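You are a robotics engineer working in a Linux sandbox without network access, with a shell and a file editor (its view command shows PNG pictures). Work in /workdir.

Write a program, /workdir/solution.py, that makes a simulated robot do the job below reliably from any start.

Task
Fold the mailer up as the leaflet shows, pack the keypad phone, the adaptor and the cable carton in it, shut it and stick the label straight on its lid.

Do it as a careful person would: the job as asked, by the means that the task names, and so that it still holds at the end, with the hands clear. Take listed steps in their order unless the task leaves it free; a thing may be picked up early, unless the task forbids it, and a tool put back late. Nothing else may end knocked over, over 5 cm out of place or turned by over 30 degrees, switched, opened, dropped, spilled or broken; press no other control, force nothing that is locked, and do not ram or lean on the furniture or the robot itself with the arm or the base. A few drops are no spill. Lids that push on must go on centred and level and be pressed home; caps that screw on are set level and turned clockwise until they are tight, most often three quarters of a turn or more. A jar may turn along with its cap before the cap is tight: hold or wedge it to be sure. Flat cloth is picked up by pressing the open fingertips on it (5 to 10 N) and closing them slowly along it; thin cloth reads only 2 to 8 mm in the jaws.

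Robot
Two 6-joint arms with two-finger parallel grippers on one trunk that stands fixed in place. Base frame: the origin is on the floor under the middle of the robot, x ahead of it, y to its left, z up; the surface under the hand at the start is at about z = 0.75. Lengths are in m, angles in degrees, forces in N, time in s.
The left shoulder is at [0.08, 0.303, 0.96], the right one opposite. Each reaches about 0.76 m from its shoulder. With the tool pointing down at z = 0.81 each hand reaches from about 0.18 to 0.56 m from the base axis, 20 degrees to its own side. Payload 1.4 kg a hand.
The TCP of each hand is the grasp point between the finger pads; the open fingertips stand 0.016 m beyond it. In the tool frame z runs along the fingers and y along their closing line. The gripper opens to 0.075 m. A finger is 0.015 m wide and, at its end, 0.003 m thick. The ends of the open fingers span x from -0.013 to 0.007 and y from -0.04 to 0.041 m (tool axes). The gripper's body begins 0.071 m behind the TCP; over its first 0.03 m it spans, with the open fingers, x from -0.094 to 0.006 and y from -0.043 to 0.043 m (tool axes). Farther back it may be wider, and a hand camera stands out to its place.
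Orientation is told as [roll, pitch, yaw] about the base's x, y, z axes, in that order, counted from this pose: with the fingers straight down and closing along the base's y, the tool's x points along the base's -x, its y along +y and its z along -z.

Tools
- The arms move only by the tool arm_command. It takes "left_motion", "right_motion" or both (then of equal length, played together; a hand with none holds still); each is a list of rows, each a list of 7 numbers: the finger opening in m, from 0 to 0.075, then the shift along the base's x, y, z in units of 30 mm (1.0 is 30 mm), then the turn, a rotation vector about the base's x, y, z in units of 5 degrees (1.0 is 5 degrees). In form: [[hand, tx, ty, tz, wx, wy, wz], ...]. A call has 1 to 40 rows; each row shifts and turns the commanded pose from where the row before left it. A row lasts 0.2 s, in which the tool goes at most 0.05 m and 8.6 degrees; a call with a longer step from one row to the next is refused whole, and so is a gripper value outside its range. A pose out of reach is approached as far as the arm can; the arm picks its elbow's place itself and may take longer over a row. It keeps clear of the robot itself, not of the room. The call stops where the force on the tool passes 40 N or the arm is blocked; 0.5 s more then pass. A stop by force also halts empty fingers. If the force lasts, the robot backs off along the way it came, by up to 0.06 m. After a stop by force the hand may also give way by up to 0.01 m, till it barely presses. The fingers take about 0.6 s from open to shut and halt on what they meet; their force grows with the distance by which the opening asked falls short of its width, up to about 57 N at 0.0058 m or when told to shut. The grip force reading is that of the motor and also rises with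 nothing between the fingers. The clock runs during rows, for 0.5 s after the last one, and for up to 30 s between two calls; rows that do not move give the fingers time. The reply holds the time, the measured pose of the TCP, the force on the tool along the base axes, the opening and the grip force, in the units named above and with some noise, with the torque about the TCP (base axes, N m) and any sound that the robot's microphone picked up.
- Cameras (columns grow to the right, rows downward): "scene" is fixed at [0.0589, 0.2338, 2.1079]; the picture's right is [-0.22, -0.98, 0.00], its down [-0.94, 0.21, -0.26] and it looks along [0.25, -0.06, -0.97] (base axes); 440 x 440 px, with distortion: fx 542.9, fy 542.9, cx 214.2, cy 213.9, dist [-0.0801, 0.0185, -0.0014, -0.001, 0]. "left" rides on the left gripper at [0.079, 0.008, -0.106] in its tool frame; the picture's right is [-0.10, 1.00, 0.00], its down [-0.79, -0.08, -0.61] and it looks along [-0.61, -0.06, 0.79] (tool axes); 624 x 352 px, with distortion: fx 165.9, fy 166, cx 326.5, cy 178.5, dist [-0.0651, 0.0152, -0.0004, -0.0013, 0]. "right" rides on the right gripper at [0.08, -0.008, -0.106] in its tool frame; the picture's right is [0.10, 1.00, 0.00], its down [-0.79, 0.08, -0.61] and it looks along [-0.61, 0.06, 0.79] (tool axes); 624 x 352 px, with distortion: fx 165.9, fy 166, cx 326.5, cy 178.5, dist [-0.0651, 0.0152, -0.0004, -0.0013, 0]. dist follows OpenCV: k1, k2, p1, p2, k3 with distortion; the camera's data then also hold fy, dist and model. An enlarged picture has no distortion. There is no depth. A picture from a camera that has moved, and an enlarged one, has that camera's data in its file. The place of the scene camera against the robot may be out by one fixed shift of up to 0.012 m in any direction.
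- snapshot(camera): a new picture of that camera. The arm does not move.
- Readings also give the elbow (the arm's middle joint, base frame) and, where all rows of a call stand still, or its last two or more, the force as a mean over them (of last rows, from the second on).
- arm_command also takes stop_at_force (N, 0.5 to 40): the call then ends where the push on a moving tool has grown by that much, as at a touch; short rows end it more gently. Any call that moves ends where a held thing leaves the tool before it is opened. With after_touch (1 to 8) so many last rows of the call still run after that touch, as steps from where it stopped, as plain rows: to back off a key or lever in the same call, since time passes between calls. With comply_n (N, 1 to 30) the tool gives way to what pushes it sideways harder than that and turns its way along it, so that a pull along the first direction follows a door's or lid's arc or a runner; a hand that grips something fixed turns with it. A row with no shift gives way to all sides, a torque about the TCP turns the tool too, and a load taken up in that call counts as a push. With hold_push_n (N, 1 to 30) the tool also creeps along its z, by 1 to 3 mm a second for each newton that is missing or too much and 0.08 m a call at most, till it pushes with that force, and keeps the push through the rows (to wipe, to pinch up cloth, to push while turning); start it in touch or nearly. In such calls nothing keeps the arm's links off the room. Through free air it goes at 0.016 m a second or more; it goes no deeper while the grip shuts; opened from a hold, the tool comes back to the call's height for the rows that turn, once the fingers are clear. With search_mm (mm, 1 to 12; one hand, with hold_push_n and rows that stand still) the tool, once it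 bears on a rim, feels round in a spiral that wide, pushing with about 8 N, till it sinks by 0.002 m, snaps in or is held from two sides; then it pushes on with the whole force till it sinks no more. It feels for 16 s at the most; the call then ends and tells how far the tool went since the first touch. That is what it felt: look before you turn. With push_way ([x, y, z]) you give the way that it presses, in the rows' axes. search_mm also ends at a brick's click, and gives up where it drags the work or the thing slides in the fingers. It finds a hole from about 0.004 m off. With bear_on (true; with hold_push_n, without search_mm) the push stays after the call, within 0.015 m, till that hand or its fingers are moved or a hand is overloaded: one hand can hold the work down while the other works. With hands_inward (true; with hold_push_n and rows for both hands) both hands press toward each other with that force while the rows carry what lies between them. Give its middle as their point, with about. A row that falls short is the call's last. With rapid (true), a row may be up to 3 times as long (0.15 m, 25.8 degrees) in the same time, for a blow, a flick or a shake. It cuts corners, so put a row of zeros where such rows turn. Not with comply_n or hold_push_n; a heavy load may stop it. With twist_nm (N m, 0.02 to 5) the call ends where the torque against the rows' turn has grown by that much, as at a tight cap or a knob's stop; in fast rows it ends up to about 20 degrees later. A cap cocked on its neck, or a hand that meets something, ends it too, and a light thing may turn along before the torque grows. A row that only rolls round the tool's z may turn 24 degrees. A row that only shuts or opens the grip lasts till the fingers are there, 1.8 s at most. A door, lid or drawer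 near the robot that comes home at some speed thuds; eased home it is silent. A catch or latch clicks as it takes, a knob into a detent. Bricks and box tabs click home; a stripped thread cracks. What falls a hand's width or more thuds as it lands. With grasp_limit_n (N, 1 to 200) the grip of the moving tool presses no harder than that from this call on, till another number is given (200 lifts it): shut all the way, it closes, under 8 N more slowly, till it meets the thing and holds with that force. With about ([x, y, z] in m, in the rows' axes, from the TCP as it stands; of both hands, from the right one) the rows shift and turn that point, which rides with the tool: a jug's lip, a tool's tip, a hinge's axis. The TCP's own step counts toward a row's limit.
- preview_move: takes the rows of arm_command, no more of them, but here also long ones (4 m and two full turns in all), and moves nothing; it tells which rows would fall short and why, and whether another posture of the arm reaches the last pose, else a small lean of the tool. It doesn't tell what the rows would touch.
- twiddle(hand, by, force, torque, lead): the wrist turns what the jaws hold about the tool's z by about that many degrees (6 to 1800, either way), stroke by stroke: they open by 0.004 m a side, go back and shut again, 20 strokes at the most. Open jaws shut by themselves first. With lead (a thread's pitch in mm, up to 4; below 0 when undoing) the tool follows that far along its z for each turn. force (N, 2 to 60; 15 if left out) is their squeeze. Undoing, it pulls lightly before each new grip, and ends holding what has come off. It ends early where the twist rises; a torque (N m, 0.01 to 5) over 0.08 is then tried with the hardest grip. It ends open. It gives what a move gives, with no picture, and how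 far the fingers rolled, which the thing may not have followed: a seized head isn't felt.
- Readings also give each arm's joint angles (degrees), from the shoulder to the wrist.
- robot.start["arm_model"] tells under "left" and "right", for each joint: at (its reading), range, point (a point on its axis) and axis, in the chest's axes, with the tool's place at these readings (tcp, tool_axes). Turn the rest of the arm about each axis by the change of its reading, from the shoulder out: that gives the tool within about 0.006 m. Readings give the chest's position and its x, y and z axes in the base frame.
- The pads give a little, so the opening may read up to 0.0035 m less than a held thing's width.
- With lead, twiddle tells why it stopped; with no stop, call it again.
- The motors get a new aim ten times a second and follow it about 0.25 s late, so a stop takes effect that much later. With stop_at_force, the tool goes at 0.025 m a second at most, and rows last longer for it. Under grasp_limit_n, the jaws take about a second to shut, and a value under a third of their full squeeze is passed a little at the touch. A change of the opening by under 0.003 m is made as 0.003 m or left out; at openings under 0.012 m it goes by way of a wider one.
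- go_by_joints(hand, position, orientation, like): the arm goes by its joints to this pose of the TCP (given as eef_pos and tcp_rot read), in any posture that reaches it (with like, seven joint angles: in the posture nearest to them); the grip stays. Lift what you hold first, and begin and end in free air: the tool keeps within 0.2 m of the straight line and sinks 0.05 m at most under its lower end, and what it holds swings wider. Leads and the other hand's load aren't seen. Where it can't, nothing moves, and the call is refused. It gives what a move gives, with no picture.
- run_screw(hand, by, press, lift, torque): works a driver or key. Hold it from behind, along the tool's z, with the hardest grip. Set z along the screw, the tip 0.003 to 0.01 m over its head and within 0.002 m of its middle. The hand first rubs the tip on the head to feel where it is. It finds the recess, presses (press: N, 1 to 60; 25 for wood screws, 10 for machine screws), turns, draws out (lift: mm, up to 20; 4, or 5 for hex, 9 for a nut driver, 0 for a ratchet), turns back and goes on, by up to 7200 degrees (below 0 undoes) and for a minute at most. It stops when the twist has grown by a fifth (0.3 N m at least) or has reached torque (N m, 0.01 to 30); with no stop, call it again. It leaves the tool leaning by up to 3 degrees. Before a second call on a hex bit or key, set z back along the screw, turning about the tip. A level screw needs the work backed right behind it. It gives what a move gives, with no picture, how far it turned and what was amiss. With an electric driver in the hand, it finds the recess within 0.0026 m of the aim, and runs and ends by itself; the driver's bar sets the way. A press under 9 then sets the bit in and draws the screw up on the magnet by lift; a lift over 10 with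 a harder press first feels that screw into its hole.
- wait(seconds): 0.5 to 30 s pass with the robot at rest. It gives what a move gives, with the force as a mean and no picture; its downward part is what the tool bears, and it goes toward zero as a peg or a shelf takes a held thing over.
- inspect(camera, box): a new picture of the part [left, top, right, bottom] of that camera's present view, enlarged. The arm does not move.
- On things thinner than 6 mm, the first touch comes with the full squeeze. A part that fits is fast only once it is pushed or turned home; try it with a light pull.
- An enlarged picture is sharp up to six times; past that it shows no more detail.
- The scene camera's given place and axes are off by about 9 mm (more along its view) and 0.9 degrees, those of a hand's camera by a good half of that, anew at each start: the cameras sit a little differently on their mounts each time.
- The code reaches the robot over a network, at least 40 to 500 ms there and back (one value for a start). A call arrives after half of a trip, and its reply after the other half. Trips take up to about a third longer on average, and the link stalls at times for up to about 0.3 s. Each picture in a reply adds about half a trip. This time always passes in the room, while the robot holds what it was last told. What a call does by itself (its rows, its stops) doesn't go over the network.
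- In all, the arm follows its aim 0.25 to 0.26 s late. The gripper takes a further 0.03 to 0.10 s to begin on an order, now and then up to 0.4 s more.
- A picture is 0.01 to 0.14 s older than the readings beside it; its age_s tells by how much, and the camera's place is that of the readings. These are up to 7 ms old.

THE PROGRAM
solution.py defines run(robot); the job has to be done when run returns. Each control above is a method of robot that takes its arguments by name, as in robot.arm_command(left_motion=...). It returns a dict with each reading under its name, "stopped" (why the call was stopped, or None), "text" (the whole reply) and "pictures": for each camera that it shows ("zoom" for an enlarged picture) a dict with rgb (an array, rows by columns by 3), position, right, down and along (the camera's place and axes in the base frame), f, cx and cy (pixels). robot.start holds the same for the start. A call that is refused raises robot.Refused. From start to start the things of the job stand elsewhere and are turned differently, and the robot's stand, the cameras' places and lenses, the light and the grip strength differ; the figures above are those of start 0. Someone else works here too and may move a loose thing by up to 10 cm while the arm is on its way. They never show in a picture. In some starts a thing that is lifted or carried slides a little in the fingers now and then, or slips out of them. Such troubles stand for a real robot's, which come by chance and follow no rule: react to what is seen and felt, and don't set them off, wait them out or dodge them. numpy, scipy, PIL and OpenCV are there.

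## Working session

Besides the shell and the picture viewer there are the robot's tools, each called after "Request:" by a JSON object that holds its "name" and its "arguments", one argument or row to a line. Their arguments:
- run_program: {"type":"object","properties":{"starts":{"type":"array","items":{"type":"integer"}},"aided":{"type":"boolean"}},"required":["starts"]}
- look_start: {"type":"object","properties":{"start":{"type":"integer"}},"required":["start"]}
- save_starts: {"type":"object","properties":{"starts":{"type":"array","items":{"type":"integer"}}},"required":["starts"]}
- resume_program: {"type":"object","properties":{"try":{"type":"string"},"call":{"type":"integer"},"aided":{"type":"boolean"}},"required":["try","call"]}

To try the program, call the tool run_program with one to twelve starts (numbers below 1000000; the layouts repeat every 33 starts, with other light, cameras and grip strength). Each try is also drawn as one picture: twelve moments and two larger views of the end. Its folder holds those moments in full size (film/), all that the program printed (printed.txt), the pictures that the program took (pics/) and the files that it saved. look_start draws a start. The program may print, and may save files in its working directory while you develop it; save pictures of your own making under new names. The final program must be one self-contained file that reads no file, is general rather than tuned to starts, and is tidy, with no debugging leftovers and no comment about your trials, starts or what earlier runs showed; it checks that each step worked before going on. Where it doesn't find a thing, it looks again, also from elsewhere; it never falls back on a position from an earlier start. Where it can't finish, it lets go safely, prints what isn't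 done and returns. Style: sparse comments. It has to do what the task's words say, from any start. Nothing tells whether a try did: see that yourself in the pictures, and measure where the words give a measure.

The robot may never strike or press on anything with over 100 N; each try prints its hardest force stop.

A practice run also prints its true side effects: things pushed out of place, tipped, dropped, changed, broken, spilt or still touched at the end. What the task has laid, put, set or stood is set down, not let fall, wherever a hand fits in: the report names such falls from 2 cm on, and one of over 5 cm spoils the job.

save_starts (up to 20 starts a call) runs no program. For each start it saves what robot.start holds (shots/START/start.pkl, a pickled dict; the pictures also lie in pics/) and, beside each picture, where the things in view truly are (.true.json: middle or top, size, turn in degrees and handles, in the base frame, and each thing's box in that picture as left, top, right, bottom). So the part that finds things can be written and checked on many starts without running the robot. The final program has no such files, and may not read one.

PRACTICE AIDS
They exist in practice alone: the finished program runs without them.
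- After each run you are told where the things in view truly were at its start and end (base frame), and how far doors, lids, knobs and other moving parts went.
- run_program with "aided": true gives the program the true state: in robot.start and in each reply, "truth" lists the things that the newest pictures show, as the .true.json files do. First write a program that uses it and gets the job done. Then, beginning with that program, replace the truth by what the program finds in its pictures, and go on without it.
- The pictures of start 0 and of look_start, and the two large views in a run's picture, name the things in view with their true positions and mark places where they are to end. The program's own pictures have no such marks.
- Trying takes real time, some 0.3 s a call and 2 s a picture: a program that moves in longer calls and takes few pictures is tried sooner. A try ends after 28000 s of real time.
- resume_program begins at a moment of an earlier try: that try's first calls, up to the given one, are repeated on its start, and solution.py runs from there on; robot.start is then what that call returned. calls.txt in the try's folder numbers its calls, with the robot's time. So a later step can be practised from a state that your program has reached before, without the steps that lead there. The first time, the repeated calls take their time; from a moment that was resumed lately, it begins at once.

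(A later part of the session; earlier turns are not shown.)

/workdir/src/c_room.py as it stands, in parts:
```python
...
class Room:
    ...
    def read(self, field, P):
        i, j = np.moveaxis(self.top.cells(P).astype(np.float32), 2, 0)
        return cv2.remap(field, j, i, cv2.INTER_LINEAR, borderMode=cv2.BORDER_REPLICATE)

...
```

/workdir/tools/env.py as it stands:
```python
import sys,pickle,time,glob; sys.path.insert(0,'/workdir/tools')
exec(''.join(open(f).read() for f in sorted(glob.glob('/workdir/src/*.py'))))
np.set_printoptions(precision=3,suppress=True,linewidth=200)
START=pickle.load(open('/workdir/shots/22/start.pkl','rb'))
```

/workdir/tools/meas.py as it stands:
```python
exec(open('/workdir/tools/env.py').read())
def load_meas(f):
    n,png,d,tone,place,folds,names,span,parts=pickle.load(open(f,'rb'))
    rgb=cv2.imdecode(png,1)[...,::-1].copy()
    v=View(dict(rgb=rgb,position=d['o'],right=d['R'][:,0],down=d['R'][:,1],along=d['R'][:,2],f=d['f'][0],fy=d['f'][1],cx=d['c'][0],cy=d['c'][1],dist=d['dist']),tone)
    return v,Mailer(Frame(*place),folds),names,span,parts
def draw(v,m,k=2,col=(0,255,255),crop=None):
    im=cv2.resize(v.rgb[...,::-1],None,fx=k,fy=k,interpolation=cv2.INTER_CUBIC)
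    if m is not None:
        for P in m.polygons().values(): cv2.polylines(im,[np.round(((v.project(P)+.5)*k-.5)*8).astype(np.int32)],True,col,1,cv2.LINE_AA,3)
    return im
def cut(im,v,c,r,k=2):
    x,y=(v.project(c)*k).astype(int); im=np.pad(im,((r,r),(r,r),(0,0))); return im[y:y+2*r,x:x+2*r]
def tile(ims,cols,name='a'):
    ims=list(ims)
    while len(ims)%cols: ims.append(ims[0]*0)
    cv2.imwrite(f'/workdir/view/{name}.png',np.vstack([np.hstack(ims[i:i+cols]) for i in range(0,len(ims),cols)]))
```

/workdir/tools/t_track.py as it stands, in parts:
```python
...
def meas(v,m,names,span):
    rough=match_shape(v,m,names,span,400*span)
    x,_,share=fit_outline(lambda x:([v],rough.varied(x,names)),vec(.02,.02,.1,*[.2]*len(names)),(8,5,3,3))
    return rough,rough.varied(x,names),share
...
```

```bash
cd /workdir && python3 - <<'E'
exec(open('/workdir/tools/meas.py').read())
fs=sorted(glob.glob('runs/091_start4/meas_*.pkl'))[:3]
ims=[]
for f in fs:
    v,m,names,span,parts=load_meas(f); ims.append(cv2.resize(draw(v,None,1),(600,600)))
tile(ims,3)
E
cat src/c_room.py
```

```text
BLANK = ((-0.117, 0.117, -0.142, 0.142), (-0.056, 0.056, -0.231, 0.231), (0.117, 0.278, -0.08, 0.08),
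         (0.125, 0.21, -0.139, 0.139))
MIDDLE = vec(0.05, 0, 0)


def outline_points(boxes, spacing=0.012):
    rings = [corners_of(*box)[:, :2] for box in boxes]
    return np.concatenate([np.linspace(a, b, int(np.linalg.norm(b - a) / spacing) + 1, False)
                           for ring in rings for a, b in zip(ring, np.roll(ring, -1, 0))])


@functools.cache
def hand_cloud(w):
    """Points on the fingers, the gripper and its camera, in the tool frame."""
    rings = [(corners_of(x, 0.006, *sorted((s * w / 2, s * (w / 2 + t)))), z) for s in (1, -1)
             for z, x, t in ((TIP, -0.005, 0.003), (0.004, -0.016, 0.006), (-0.009, -0.028, 0.009), (-0.034, -0.055, 0.017))]
    rings += [(corners_of(-0.094, 0.006, -0.045, 0.045), z) for z in (-0.06, -0.083)]
    rings += [(corners_of(-0.075, 0.1, -0.025, 0.025), z) for z in (-0.1, -0.135)]
    rings += [(corners_of(-0.08, 0, -0.045, 0.045), z) for z in (-0.17, -0.21)]
    return np.concatenate([np.linspace(a, b, int(np.linalg.norm(b - a) / 0.008) + 1, False) + (0, 0, z)
                           for ring, z in rings for a, b in zip(ring, np.roll(ring, -1, 0))])


class Stage:
    """A part of the work: where the arms can do it, and the room that it takes on the bench and above.

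    Each row of reach holds a heading and the least and most x and y; front must stay on the bench.
    """

    def __init__(self, reach, best, low, tall, front):
        self.low, self.tall, self.front = low, tall, front
        reach, frames = np.array(reach, float), []
        for yaw in np.arange(reach[0, 0], reach[-1, 0] + 1, 5):
            x0, x1, y0, y1 = (np.interp(yaw, reach[:, 0], column) for column in reach.T[1:])
            frames += [(x, y, yaw) for x in np.arange(np.ceil(x0 * 200), x1 * 200 + 0.1) / 200
                       for y in np.arange(np.ceil(y0 * 100), y1 * 100 + 0.1) / 100]
        self.frames = np.array(frames)
        self.unease = (((self.frames - best) / (0.06, 0.12, 30)) ** 2).sum(1)


STAGES = {
    "flat": Stage(((0, 0.37, 0.415, -0.01, 0.05), (10, 0.37, 0.43, -0.03, 0.09), (20, 0.365, 0.41, -0.01, 0.09)), (0.405, 0.02, 3),
                  BLANK + ((-0.165, -0.11, -0.08, 0.1), (0.15, 0.2, 0.1, 0.165), (0.06, 0.115, 0.2, 0.235)),
                  ((-0.03, 0.09, -0.255, -0.2), (0, 0.25, 0.14, 0.295)), (-0.062, 0.09)),
    "ears": Stage(((0, 0.385, 0.43, -0.04, 0.05), (10, 0.4, 0.44, -0.04, 0.11)), (0.41, 0.02, 3),
                  (BLANK[1], (-0.125, 0.095, -0.15, 0.175)),
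                  ((-0.14, 0.05, -0.295, 0.295), (0.05, 0.085, -0.23, 0.23), (0.085, 0.185, 0.1, 0.29)), (-0.056, 0.05)),
    "left": Stage(((-5, 0.385, 0.44, -0.09, 0.1), (0, 0.385, 0.44, -0.09, 0.12), (10, 0.395, 0.44, -0.09, 0.12)), (0.41, 0.02, 0),
                  (BLANK[1], (-0.06, 0.06, 0.2, 0.255), (-0.135, -0.1, 0.295, 0.325)), ((-0.16, 0.055, 0.2, 0.365),), (-0.056, 0.05)),
    "right": Stage(((0, 0.385, 0.44, -0.06, 0.18), (10, 0.39, 0.44, -0.06, 0.18)), (0.41, 0.02, 0),
                   ((-0.06, 0.06, -0.255, 0.13),), ((-0.16, 0.055, -0.375, -0.2),), (-0.056, 0.05)),
    "pack": Stage(((0, 0.385, 0.43, -0.05, 0.1), (10, 0.385, 0.43, -0.05, 0.1)), (0.41, -0.02, 3),
                  ((-0.06, 0.06, -0.1, 0.13),), ((0.04, 0.08, -0.14, 0.14), (-0.06, 0.06, -0.14, 0.2)), (-0.056, 0.05)),
    "shut": Stage(((5, 0.37, 0.415, 0.06, 0.12), (10, 0.37, 0.415, 0.06, 0.12)), (0.39, 0.075, 7),
                  ((-0.06, 0.06, -0.1, 0.1),), ((-0.11, 0, -0.25, 0.25),), (-0.056, 0.05)),
}


class Room:
    """The distances from what stands on the bench, and the plans that keep the work clear of it."""

    def __init__(self, view, mailer, things, label):
        top = self.top = Map(view, (0.5, 0.04), 0.6, 0.005)
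        blank = top.painted(*mailer.polygons().values())
        feeder = top.painted(label.out(corners_of(*FEEDER)))
        known = top.painted(*(t.frame.out(corners_of(*t.box(0.015))) for t in things))
        share = (top.wood | blank | known | feeder)[:, abs(top.y[0] - 0.05) < 0.35].mean(1)
        self.edge = top.x[(share < 0.4) & (top.x[:, 0] < 0.4), 0].max() + 0.003
        known |= cv2.dilate(blank.astype(np.uint8), np.ones((5, 5), np.uint8)) > 0
        clutter = (~top.wood & ~known & (top.x > self.edge + 0.012)).astype(np.uint8)
        _, labels, stats, _ = cv2.connectedComponentsWithStats(clutter)
        clutter &= stats[labels, cv2.CC_STAT_AREA] > 12
        self.tall = self.distances((cv2.morphologyEx(clutter, cv2.MORPH_OPEN, np.ones((6, 6), np.uint8)) > 0) | feeder)
        plinths = top.red & (self.tall < 0.035) & (self.distances(feeder) > 0.05) & ~known
        self.low = self.distances((clutter > 0) | feeder | plinths)

    def distances(self, mask):
        mask[0, 0] = True
        return ((distance_transform_edt(~mask) - distance_transform_edt(mask)) * self.top.cell).astype(np.float32)

    def around(self, *things):
        return self.distances(self.top.painted(*(t.frame.out(corners_of(*t.box())) for t in things)))

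    def read(self, field, P):
        i, j = np.moveaxis(self.top.cells(P).astype(np.float32), 2, 0)
        return cv2.remap(field, j, i, cv2.INTER_LINEAR, borderMode=cv2.BORDER_REPLICATE)

    def clearance(self, P):
        return min(np.maximum(self.read(field, P[None]), P[:, 2] - BENCH - height).min()
                   for field, height in ((self.low, 0.016), (self.tall, 0.2)))

    @staticmethod
    def spread(frames, points):
        c, s = cos(frames[:, 2:]), sin(frames[:, 2:])
        u, v = np.atleast_2d(points).T
        return np.dstack([frames[:, :1] + c * u - s * v, frames[:, 1:2] + s * u + c * v])

    def gap(self, field, frames, boxes):
        """For each frame, how near these boxes come to what the field measures."""
        return self.read(field, self.spread(frames, outline_points(boxes))).min(1)

    def crowding(self, field, frames, boxes, margin=0.022):
        return (np.maximum(margin - self.gap(field, frames, boxes), 0) / 0.012) ** 2

    def covering(self, field, frames, boxes, thing):
        inside = np.zeros(len(frames), bool)
        d = thing.frame.o[:2] - frames[:, :2]
        c, s = cos(frames[:, 2]), sin(frames[:, 2])
        u, v = c * d[:, 0] + s * d[:, 1], c * d[:, 1] - s * d[:, 0]
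        for u0, u1, v0, v1 in boxes:
            inside |= (u0 < u) & (u < u1) & (v0 < v) & (v < v1)
        return inside | (self.gap(field, frames, boxes) < 0.014)

    def plan(self, start, things):
        """A frame for each stage, a way for the blank to the first, and the things that must give way."""
        fields, own, hits = [self.around(t) for t in things], [], []
        for stage in STAGES.values():
            over = self.edge - self.spread(stage.frames, stage.front)[:, 0, 0]
            own.append(stage.unease + (np.maximum(over, 0) / 0.008) ** 2 + self.crowding(self.low, stage.frames, stage.low)
                       + self.crowding(self.tall, stage.frames, stage.tall))
            hits.append(np.array([self.covering(f, stage.frames, stage.low, t) for f, t in zip(fields, things)]))
        hits[-1][:] = False
        lattice = Lattice(self, start, fields, things)
        best = (np.inf,)
        for stay in map(np.array, itertools.product((1, 0), repeat=len(things))):
            costs = [c + 30 * stay @ h for c, h in zip(own, hits)]
            for k, stage in reversed(list(enumerate(STAGES.values()))[:-1]):
                costs[k] = costs[k] + (self.carrying(stage.frames, list(STAGES.values())[k + 1].frames) + costs[k + 1]).min(1)
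            frames, cost = [], costs[0].min() + 2.5 * (1 - stay).sum()
            for stage, c in zip(STAGES.values(), costs):
                frames.append(stage.frames[(c + (self.carrying(frames[-1][None], stage.frames)[0] if frames else 0)).argmin()])
            effort, way = lattice.way(frames[0], stay)
            if cost + effort < best[0]:
                best = cost + effort, dict(zip(STAGES, frames)), way, [t for t, s in zip(things, stay) if not s]
        return best

    def way(self, start, goal, things):
        return Lattice(self, start, [self.around(t) for t in things], things).way(goal, np.ones(len(things)))[1]

    def needed(self, frames, way):
        """The distance from the part of the bench that this plan needs."""
        rings = [Frame(*f).out(corners_of(*box)) for f in way for box in BLANK]
        rings += [Frame(*f).out(corners_of(*box)) for name, f in frames.items() if name != "shut" for box in STAGES[name].low]
        return self.distances(self.top.painted(*rings))

    def spots(self, thing, needed, others):
        """Places for a thing, the best first: clear of the work, with room for the fingers."""
        frames = np.moveaxis(np.mgrid[0.27:0.68:0.01, 0.04:0.5:0.01, -90:90:15], 0, 3).reshape(-1, 3)
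        frames = frames[self.gap(np.minimum(needed, self.low), frames, [(0, 0.002, 0, 0.002)]) > 0.02]
        body, fingers = [oblong(thing.length + 2 * thing.pins, thing.width)], [thing.fingers()]
        near = np.minimum(self.around(*others), self.low)
        over = self.edge + 0.015 - self.spread(frames, outline_points(body))[..., 0].min(1)
        cost = (self.crowding(needed, frames, body, 0.025) + 8 * self.crowding(near, frames, body + fingers, 0.016)
                + self.crowding(self.tall, frames, [(-0.13, 0.06, -0.06, 0.06)], 0.01) + (np.maximum(over, 0) / 0.01) ** 2
                + (((frames - (0.45, 0.3, -10)) / (0.3, 0.4, 150)) ** 2).sum(1))
        for other in others:
            cost += self.crowding(self.distances(self.top.painted(other.frame.out(corners_of(*other.fingers())))), frames, body, 0.012)
        return [(cost[k], Frame(*frames[k])) for k in cost.argsort()[:400]]

    @staticmethod
    def carrying(a, b):
        far = np.linalg.norm((a[:, None] - b) / (0.2, 0.3, 40), axis=2)
        return far + 0.3 * (far > 1e-6)


class Lattice:
    """The places and headings through which the flat blank can be slid."""

    STEP = vec(0.01, 0.015, 7.5)

    def __init__(self, room, start, fields, things):
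        self.origin = vec(*start.out(MIDDLE)[:2], start.yaw)
        low = np.minimum(np.ceil(((max(0.33, room.edge + 0.07), -0.15) - self.origin[:2]) / self.STEP[:2]), 0)
        high = np.maximum(np.floor(((0.54, 0.18) - self.origin[:2]) / self.STEP[:2]), 0)
        cells = np.moveaxis(np.mgrid[low[0]:high[0] + 1, low[1]:high[1] + 1, -28:29], 0, 3).reshape(-1, 3)
        self.middles = self.origin + cells * self.STEP
        self.frames = np.c_[room.spread(self.middles, -MIDDLE[:2])[:, 0], self.middles[:, 2]]
        self.crowding = np.concatenate([room.crowding(room.low, f, BLANK, 0.018) for f in np.array_split(self.frames, 4)])
        self.hits = np.array([np.concatenate([room.covering(field, f, BLANK, t) for f in np.array_split(self.frames, 4)])
                              for field, t in zip(fields, things)])
        self.first = abs(cells).sum(1).argmin()
        self.hits &= abs(cells).max(1) > 1
        self.pairs = cKDTree(cells).query_pairs(1.8, output_type="ndarray").T
        self.lengths = np.linalg.norm((cells[self.pairs[0]] - cells[self.pairs[1]]) * self.STEP * (1, 1, 0.002), axis=1)

    def way(self, goal, stay):
        toll = 1 + 3 * self.crowding + 300 * stay @ self.hits
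        graph = csr_matrix((self.lengths * toll[self.pairs].mean(0), self.pairs), (len(toll),) * 2)
        effort, before = dijkstra(graph, False, self.first, True)
        off = self.frames - goal
        off[:, 2] = wrap(off[:, 2])
        node = (effort + 1000 * np.linalg.norm(off * (1, 1, 0.002), axis=1)).argmin()
        way, total = [self.frames[node] - off[node]], effort[node]
        while before[node] >= 0:
            node = before[node]
            way.append(self.frames[node])
        return 4 * total, np.array(way[::-1])
```

View /workdir/view/a.png

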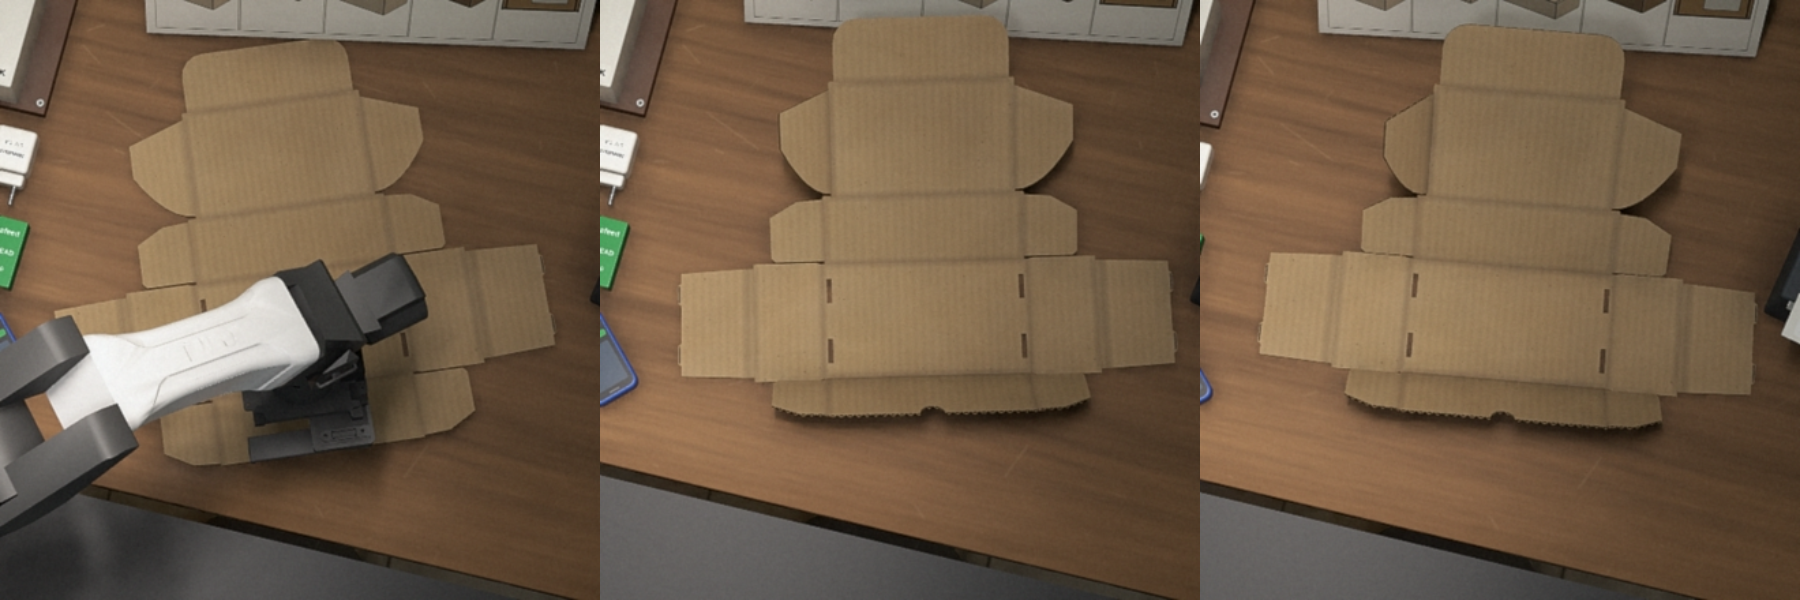

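```bash
cd /workdir; wc -l src/*.py dev.py; cat src/a_core.py
```

```text
   372 src/a_core.py
   327 src/b_see.py
   125 src/c_eyes.py
   146 src/c_map.py
   199 src/c_room.py
   156 src/d_job.py
   313 src/e_fold.py
    78 src/f_shut.py
   240 src/g_pack.py
   105 src/h_label.py
   221 src/z_run.py
   226 dev.py
  2508 total
"""Folds a roll-end mailer, packs three things in it, shuts it and labels it.

Lengths are in metres and angles in degrees. The mailer's frame has its origin on the bench under
the middle of the floor panel, u towards the lid, v to the left and z up.
"""
import copy
import functools
import itertools
import re

import cv2
import numpy as np
from scipy.ndimage import distance_transform_edt
from scipy.optimize import least_squares
from scipy.sparse import csr_matrix
from scipy.sparse.csgraph import dijkstra
from scipy.spatial import cKDTree
from scipy.spatial.transform import Rotation

BENCH = 0.75
HANDS = ("left", "right")
SIDE = {"left": 1, "right": -1}
OTHER = {"left": "right", "right": "left"}
DOWN = np.diag([-1.0, 1.0, -1.0])
OPEN = 0.075
TIP = 0.016


class Trouble(Exception):
    """A step could not be finished."""


def vec(*a):
    return np.array(a, float)


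UP = vec(0, 0, 1)


def unit(a):
    return a / np.linalg.norm(a)


def cross(a, b):
    return vec(a[1] * b[2] - a[2] * b[1], a[2] * b[0] - a[0] * b[2], a[0] * b[1] - a[1] * b[0])


def expm(w):
    return cv2.Rodrigues(np.asarray(w, float))[0]


def logm(R):
    return Rotation.from_matrix(R).as_rotvec()


def rx(a):
    return expm((np.radians(a), 0, 0))


def ry(a):
    return expm((0, np.radians(a), 0))


def rz(a):
    return expm((0, 0, np.radians(a)))


def sin(a):
    return np.sin(np.radians(a))


def cos(a):
    return np.cos(np.radians(a))


def wrap(a, period=360):
    return (a + period / 2) % period - period / 2


def ramp(a, low, high):
    return np.clip((a - low) / (high - low), 0, 1).astype(np.float32)


class Pose:
    """A place and orientation of the TCP, the finger opening, and the force and moment that the hand exerts."""

    def __init__(self, p, R, w, load=(0,) * 6):
        self.p, self.R, self.w, self.load = p, R, w, vec(*load)

    def point(self, x=0.0, y=0.0, z=TIP):
        return self.p + self.R @ vec(x, y, z)

    def shifted(self, d):
        return Pose(self.p + d, self.R, self.w, self.load)

    def opened(self, w):
        return Pose(self.p, self.R, w, self.load)

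    def eased(self, share=0.0):
        return Pose(self.p, self.R, self.w, share * self.load)

    def pushing(self, force, point=(0, 0, TIP)):
        return Pose(self.p, self.R, self.w, self.load + np.r_[force, cross(self.R @ vec(*point), force)])

    def towards(self, other, s):
        turn = expm(s * logm(other.R @ self.R.T))
        return Pose(self.p + s * (other.p - self.p), turn @ self.R, self.w + s * (other.w - self.w),
                    self.load + s * (other.load - self.load))


class Frame:
    """A place and heading on the bench."""

    def __init__(self, x, y, yaw):
        self.o, self.yaw, self.R = vec(x, y, BENCH), yaw, rz(yaw)

    @property
    def place(self):
        return vec(*self.o[:2], self.yaw)

    def near(self, other, distance, turn):
        return np.linalg.norm(self.o - other.o) < distance and abs(wrap(self.yaw - other.yaw)) < turn

    def out(self, p):
        return np.asarray(p, float) @ self.R.T + self.o

    def into(self, p):
        return (np.asarray(p, float) - self.o) @ self.R

    def pose(self, p, turn, w, point=(0, 0, TIP), push=(0, 0, 0)):
        """The pose, turned so from pointing down, that puts this point of the tool at p."""
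        R = self.R @ turn @ DOWN
        return Pose(self.out(p) - R @ vec(*point), R, w).pushing(self.R @ push, point)

    def swung(self, pose, pivot, turn):
        pivot, turn = self.out(pivot), self.R @ turn @ self.R.T
        return Pose(pivot + turn @ (pose.p - pivot), turn @ pose.R, pose.w, pose.load)


class Arm:
    """Kinematics of one arm, and a linear model of how far it truly lies from its readings."""

    JOINTS = [0, 1, 3, 4, 5, 6]
    # joint zeros, sag, shift and tilt of the mount, link lengths, then the camera's shift and turn
    MEAN = vec(*[0] * 6, 0.0005, 0.002, 0.007, 0.008, *[0] * 13)
    SPREAD = vec(*[0.012] * 3, *[0.04] * 3, 0.001, 0.002, 0.005, 0.01, *[0.004] * 3, 0.004, 0.004,
                 0.002, 0.002, *[0.004] * 3, *[0.006] * 3)
    STIFFNESS = vec(68, 68, 68, 11, 11, 10)
    FRICTION = np.radians([0.17, 0.72, 0.52, 0.42, 0.33, 0.33])
    DROOP = np.radians([0, 0, -0.28, 0.12, 0, 0])
    REVERSAL = np.radians([0.1, 0.15, 0.15, 0.3, 0.3, 0.3])
    # the corners of the hand, and the edge of the robot's deck (x, z) that the arm keeps them from
    HULL = np.array([(0.094, 0, -0.124)] + [(x, s * y, z) for s in (1, -1) for x, y, z in (
        (0.004, 0.055, -0.06), (-0.098, 0.052, -0.06), (0.002, 0.042, -0.022), (-0.05, 0.012, -0.142), (-0.025, 0.015, -0.195))])
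    DECK = vec(0.154, 0.864)

    def __init__(self, name, start):
        model = start["arm_model"][name]
        chest = vec(*start["chest position"])
        self.name = name
        self.zero = np.radians(model["at"])[self.JOINTS]
        self.limits = np.radians(model["range"])[self.JOINTS] + (0.04, -0.04)
        self.limits[2, 0] = 0.6
        self.points = np.array(model["point"])[self.JOINTS] + chest
        self.axes = np.array([unit(vec(*model["axis"][j])) for j in self.JOINTS])
        self.tcp = vec(*model["tcp"]) + chest
        self.tool = Rotation.from_matrix(np.array(model["tool_axes"]).T).as_matrix()
        self.errors = self.MEAN.copy()
        self.read(start)
        self.restart(self.reading.w)

    def restart(self, w):
        """Takes the measured pose for the commanded one, as the robot does after a stop."""
        self.command, self.aim = self.reading.opened(w), self.actual.opened(w)
        self.wanted, self.heading, self.bias = self.q, np.zeros(6), np.zeros(3)

    def read(self, reply):
        n = self.name
        R = Rotation.from_euler("xyz", reply[n + "_tcp_rot"], degrees=True).as_matrix() @ DOWN
        self.reading = Pose(vec(*reply[n + "_eef_pos"]), R, float(np.clip(reply[n + "_width"], 0, OPEN)))
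        self.q = np.radians(reply[n + "_joint angles"])[self.JOINTS]
        self.force = vec(*reply[n + "_contact_force"])

    def forward(self, q):
        R, t, axes, points = np.eye(3), np.zeros(3), [], []
        for axis, point, angle in zip(self.axes, self.points, q - self.zero):
            axes.append(R @ axis)
            points.append(R @ point + t)
            turn = expm(axis * angle)
            t = t + R @ (point - turn @ point)
            R = R @ turn
        p, axes, points = R @ self.tcp + t, np.array(axes), np.array(points)
        return p, R @ self.tool, np.vstack([np.cross(axes, p - points).T, axes.T]), points

    def inverse(self, pose, q, weight=0.2):
        """Joint angles for a pose, and how far they miss it; out of reach, the place goes before the turn."""
        low, high = self.limits.T
        for _ in range(30):
            p, R, J, _ = self.forward(q)
            e = np.r_[pose.p - p, weight * logm(pose.R @ R.T)]
            if np.linalg.norm(e) < 2e-4:
                break
            J[3:] *= weight
            for _ in range(2):
                step = J.T @ np.linalg.solve(J @ J.T + 1e-5 * np.eye(6), e)
                J[:, (q <= low) & (step < 0) | (q >= high) & (step > 0)] = 0
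            q = np.clip(q + step / max(1.0, abs(step).max() / 0.4), low, high)
            if abs(step).max() < 1e-3:
                break
        miss = np.linalg.norm(e)
        return (self.inverse(pose, q, 0.03)[0] if miss > 0.002 and weight > 0.1 else q), miss

    def error_terms(self, q):
        """The TCP's shift and turn for one unit of each of the arm's own errors."""
        p, R, J, pts = self.forward(q)
        masses = [(pts[1:3].mean(0), 1.2, 1), (pts[2:4].mean(0), 1.0, 2), (pts[3], 0.8, 3),
                  (p + R @ vec(-0.04, 0, -0.1), 0.7, 5)]
        load = [sum(cross(c - pts[j], (0, 0, -9.8 * m)) @ J[3:, j] for c, m, last in masses if last >= j)
                for j in range(1, 5)]
        shifts = [np.r_[d, 0, 0, 0] for d in np.eye(3)]
        tilts = [np.r_[cross(a, p - pts[0]), a] for a in np.eye(3)[:2]]
        links = [np.r_[unit(pts[j + 1] - pts[j]), 0, 0, 0] for j in (1, 2)]
        return np.column_stack([J, J[:, 1:5] * load, *shifts, *tilts, *links])

    def corrected(self, pose, q, sign=1):
        e = sign * self.error_terms(q) @ self.errors[:-6]
        return Pose(pose.p + e[:3], expm(e[3:]) @ pose.R, pose.w)

    @property
    def actual(self):
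        return self.corrected(self.reading, self.q)

    def links(self, q):
        """Points along the middle of the forearm and the wrist."""
        _, _, J, pts = self.forward(q)
        ends = ((pts[2], pts[3]), (pts[3], pts[4]), (pts[3] - 0.02 * J[3:, 3], pts[3] + 0.02 * J[3:, 3]), (pts[4], pts[4] + 0.04 * J[3:, 4]))
        return np.concatenate([np.linspace(a, b, 12) for a, b in ends])

    def deck_gap(self, pose):
        corners = (self.HULL @ pose.R.T + pose.p)[:, ::2]
        return np.linalg.norm(np.maximum(corners - self.DECK, 0), axis=1).min() - 0.017

    def reaches(self, *poses, gap=0.008):
        q = self.q
        for pose in poses:
            q, miss = self.inverse(pose, q)
            if miss > 0.002 or self.deck_gap(self.corrected(pose, q, -1)) < gap:
                return False
        return True

    @property
    def lag(self):
        return self.aim.point() - self.actual.point()

    def lean_in(self, most, axes=(1, 1, 1)):
        """Adds the push that makes up for the lag, up to so many newtons in the soft directions."""
        _, R, J, _ = self.forward(self.q)
        J = J[:3] + np.cross(J[3:].T, TIP * R[:, 2]).T
        give, ways = np.linalg.eigh(J / self.STIFFNESS @ J.T)
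        most = np.maximum(most, 0.004 / give)
        self.bias = ways @ np.clip(self.bias @ ways + 0.75 * (self.lag * axes @ ways) / give, -most, most)

    def rows(self, way):
        """Command rows that lead the soft joints by their friction and by the push that is wanted."""
        q, rows = self.q, []
        for k, pose in enumerate(way):
            q, _ = self.inverse(pose, q)
            q, _ = self.inverse(self.corrected(pose, q, -1), q)
            wanted = q + self.forward(q)[2].T @ pose.pushing(self.bias).load / self.STIFFNESS
            self.heading = np.clip(self.heading + (wanted - self.wanted) / self.REVERSAL, -1, 1)
            self.wanted = wanted
            p, R = self.forward(wanted + self.FRICTION * self.heading + self.DROOP)[:2]
            while True:
                shift, turn = p - self.command.p, logm(R @ self.command.R.T)
                s = 1 / max(1.0, np.linalg.norm(shift) / 0.049, np.linalg.norm(turn) / np.radians(8.5))
                w = float(np.clip(pose.w, 0, OPEN))
                rows.append([w, *(s * shift / 0.03).tolist(), *(s * np.degrees(turn) / 5).tolist()])
                self.command = Pose(self.command.p + s * shift, expm(s * turn) @ self.command.R, w)
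                if s == 1 or k < len(way) - 1:
                    break
        self.aim = way[-1]
        return rows


class Rig:
    """Moves the two arms along paths that are given in true coordinates."""

    def __init__(self, robot):
        self.robot = robot
        self.arm = {h: Arm(h, robot.start) for h in HANDS}
        self.reply = robot.start
        self.clicks = 0

    def call(self, **arguments):
        self.reply = self.robot.arm_command(**arguments)
        for arm in self.arm.values():
            arm.read(self.reply)
        self.clicks += self.reply["text"].count("click")
        return self.reply["stopped"]

    def previews(self, hand, poses):
        """Whether the robot itself finds these poses in reach, one after the other."""
        arm, rows = self.arm[hand], []
        q, last = arm.q, arm.command
        for pose in poses:
            q, _ = arm.inverse(pose, q)
            pose = arm.corrected(pose, q, -1)
            rows.append([float(pose.w), *((pose.p - last.p) / 0.03).tolist(), *(np.degrees(logm(pose.R @ last.R.T)) / 5).tolist()])
            last = pose
        return "fall short" not in self.robot.preview_move(**{hand + "_motion": rows})["text"]

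    def move(self, step=0.02, turn=6.0, rest=0, options=None, resumes=2, **paths):
        """Goes through the poses given for each hand; says whether it got to the end."""
        paths = {h: list(p) if isinstance(p, (list, tuple)) else [p] for h, p in paths.items()}
        ways = {h: [self.arm[h].aim] for h in paths}
        for k in range(max(map(len, paths.values()))):
            legs = {h: (ways[h][-1], p[min(k, len(p) - 1)]) for h, p in paths.items()}
            n = int(np.ceil(max(max(np.linalg.norm(b.p - a.p) / step, abs(b.w - a.w) / max(step, 0.006),
                                    np.degrees(np.linalg.norm(logm(b.R @ a.R.T))) / turn,
                                    np.linalg.norm(b.load - a.load) / 6, 1)
                                for a, b in legs.values()) - 1e-6))
            for h, (a, b) in legs.items():
                ways[h] += [a.towards(b, (i + 1) / n) for i in range(n)]
        ways = {h: way[1:] + way[-1:] * rest for h, way in ways.items()}
        rows = {h: self.arm[h].rows(way) for h, way in ways.items()}
        length = max(map(len, rows.values()))
        rows = {h: r + [[r[-1][0], 0, 0, 0, 0, 0, 0]] * (length - len(r)) for h, r in rows.items()}
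        for i in range(0, length, 40):
            stopped = self.call(**{h + "_motion": r[i:i + 40] for h, r in rows.items()}, **options or {})
            if stopped:
                told = re.search(r"row (\d+) \((left|right) hand", stopped)
                row, culprit = (i + int(told[1]) - 1, told[2]) if told else (i, None)
                remaining = {h: way[min(row, len(way) - 1):] for h, way in ways.items()}
                self.recover(remaining, culprit, resumes)
                harmless = "left the tool" in stopped or told and culprit not in ways
                return bool(harmless and resumes) and self.move(step, turn, 0, options, resumes - 1, **remaining)
            short = [h for h in paths if f"{h} hand out of reach" in self.reply["text"]]
            for h in paths if short and i + 40 < length else short:
                self.arm[h].restart(rows[h][i:i + 40][-1][0])
            if short:
                return False
        return True

    def recover(self, remaining, culprit, again):
        """A stop takes the push off both hands: one that was holding the work takes it up again."""
        holds = {h: (arm.aim.eased(0.8 if h == culprit else 1), arm.bias) for h, arm in self.arm.items() if h not in remaining}
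        for h, arm in self.arm.items():
            arm.restart(remaining[h][0].w if h in remaining else arm.aim.w)
        for h, (aim, bias) in holds.items() if again else ():
            self.arm[h].bias = bias
            self.move(0.01, resumes=0, **{h: [aim.eased(), aim]})

    def follow(self, hand, poses, step=0.01, most=4.0, within=0.002, gate=1.0):
        """Goes through the poses, making up for light loads as they show; says whether it got there."""
        arm = self.arm[hand]
        for pose in poses:
            for _ in range(4):
                if not self.move(step, **{hand: pose}):
                    return False
                lag = np.linalg.norm(arm.lag)
                if pose is poses[-1] and lag < within:
                    return True
                arm.lean_in(most)
                if pose is not poses[-1] and lag < gate:
                    break
        return lag < 3 * within

    def relax(self, hand):
        self.arm[hand].bias = np.zeros(3)

    def nudge(self, hand, shift, step=0.01):
        return self.move(step, **{hand: self.arm[hand].aim.shifted(vec(*shift))})
```

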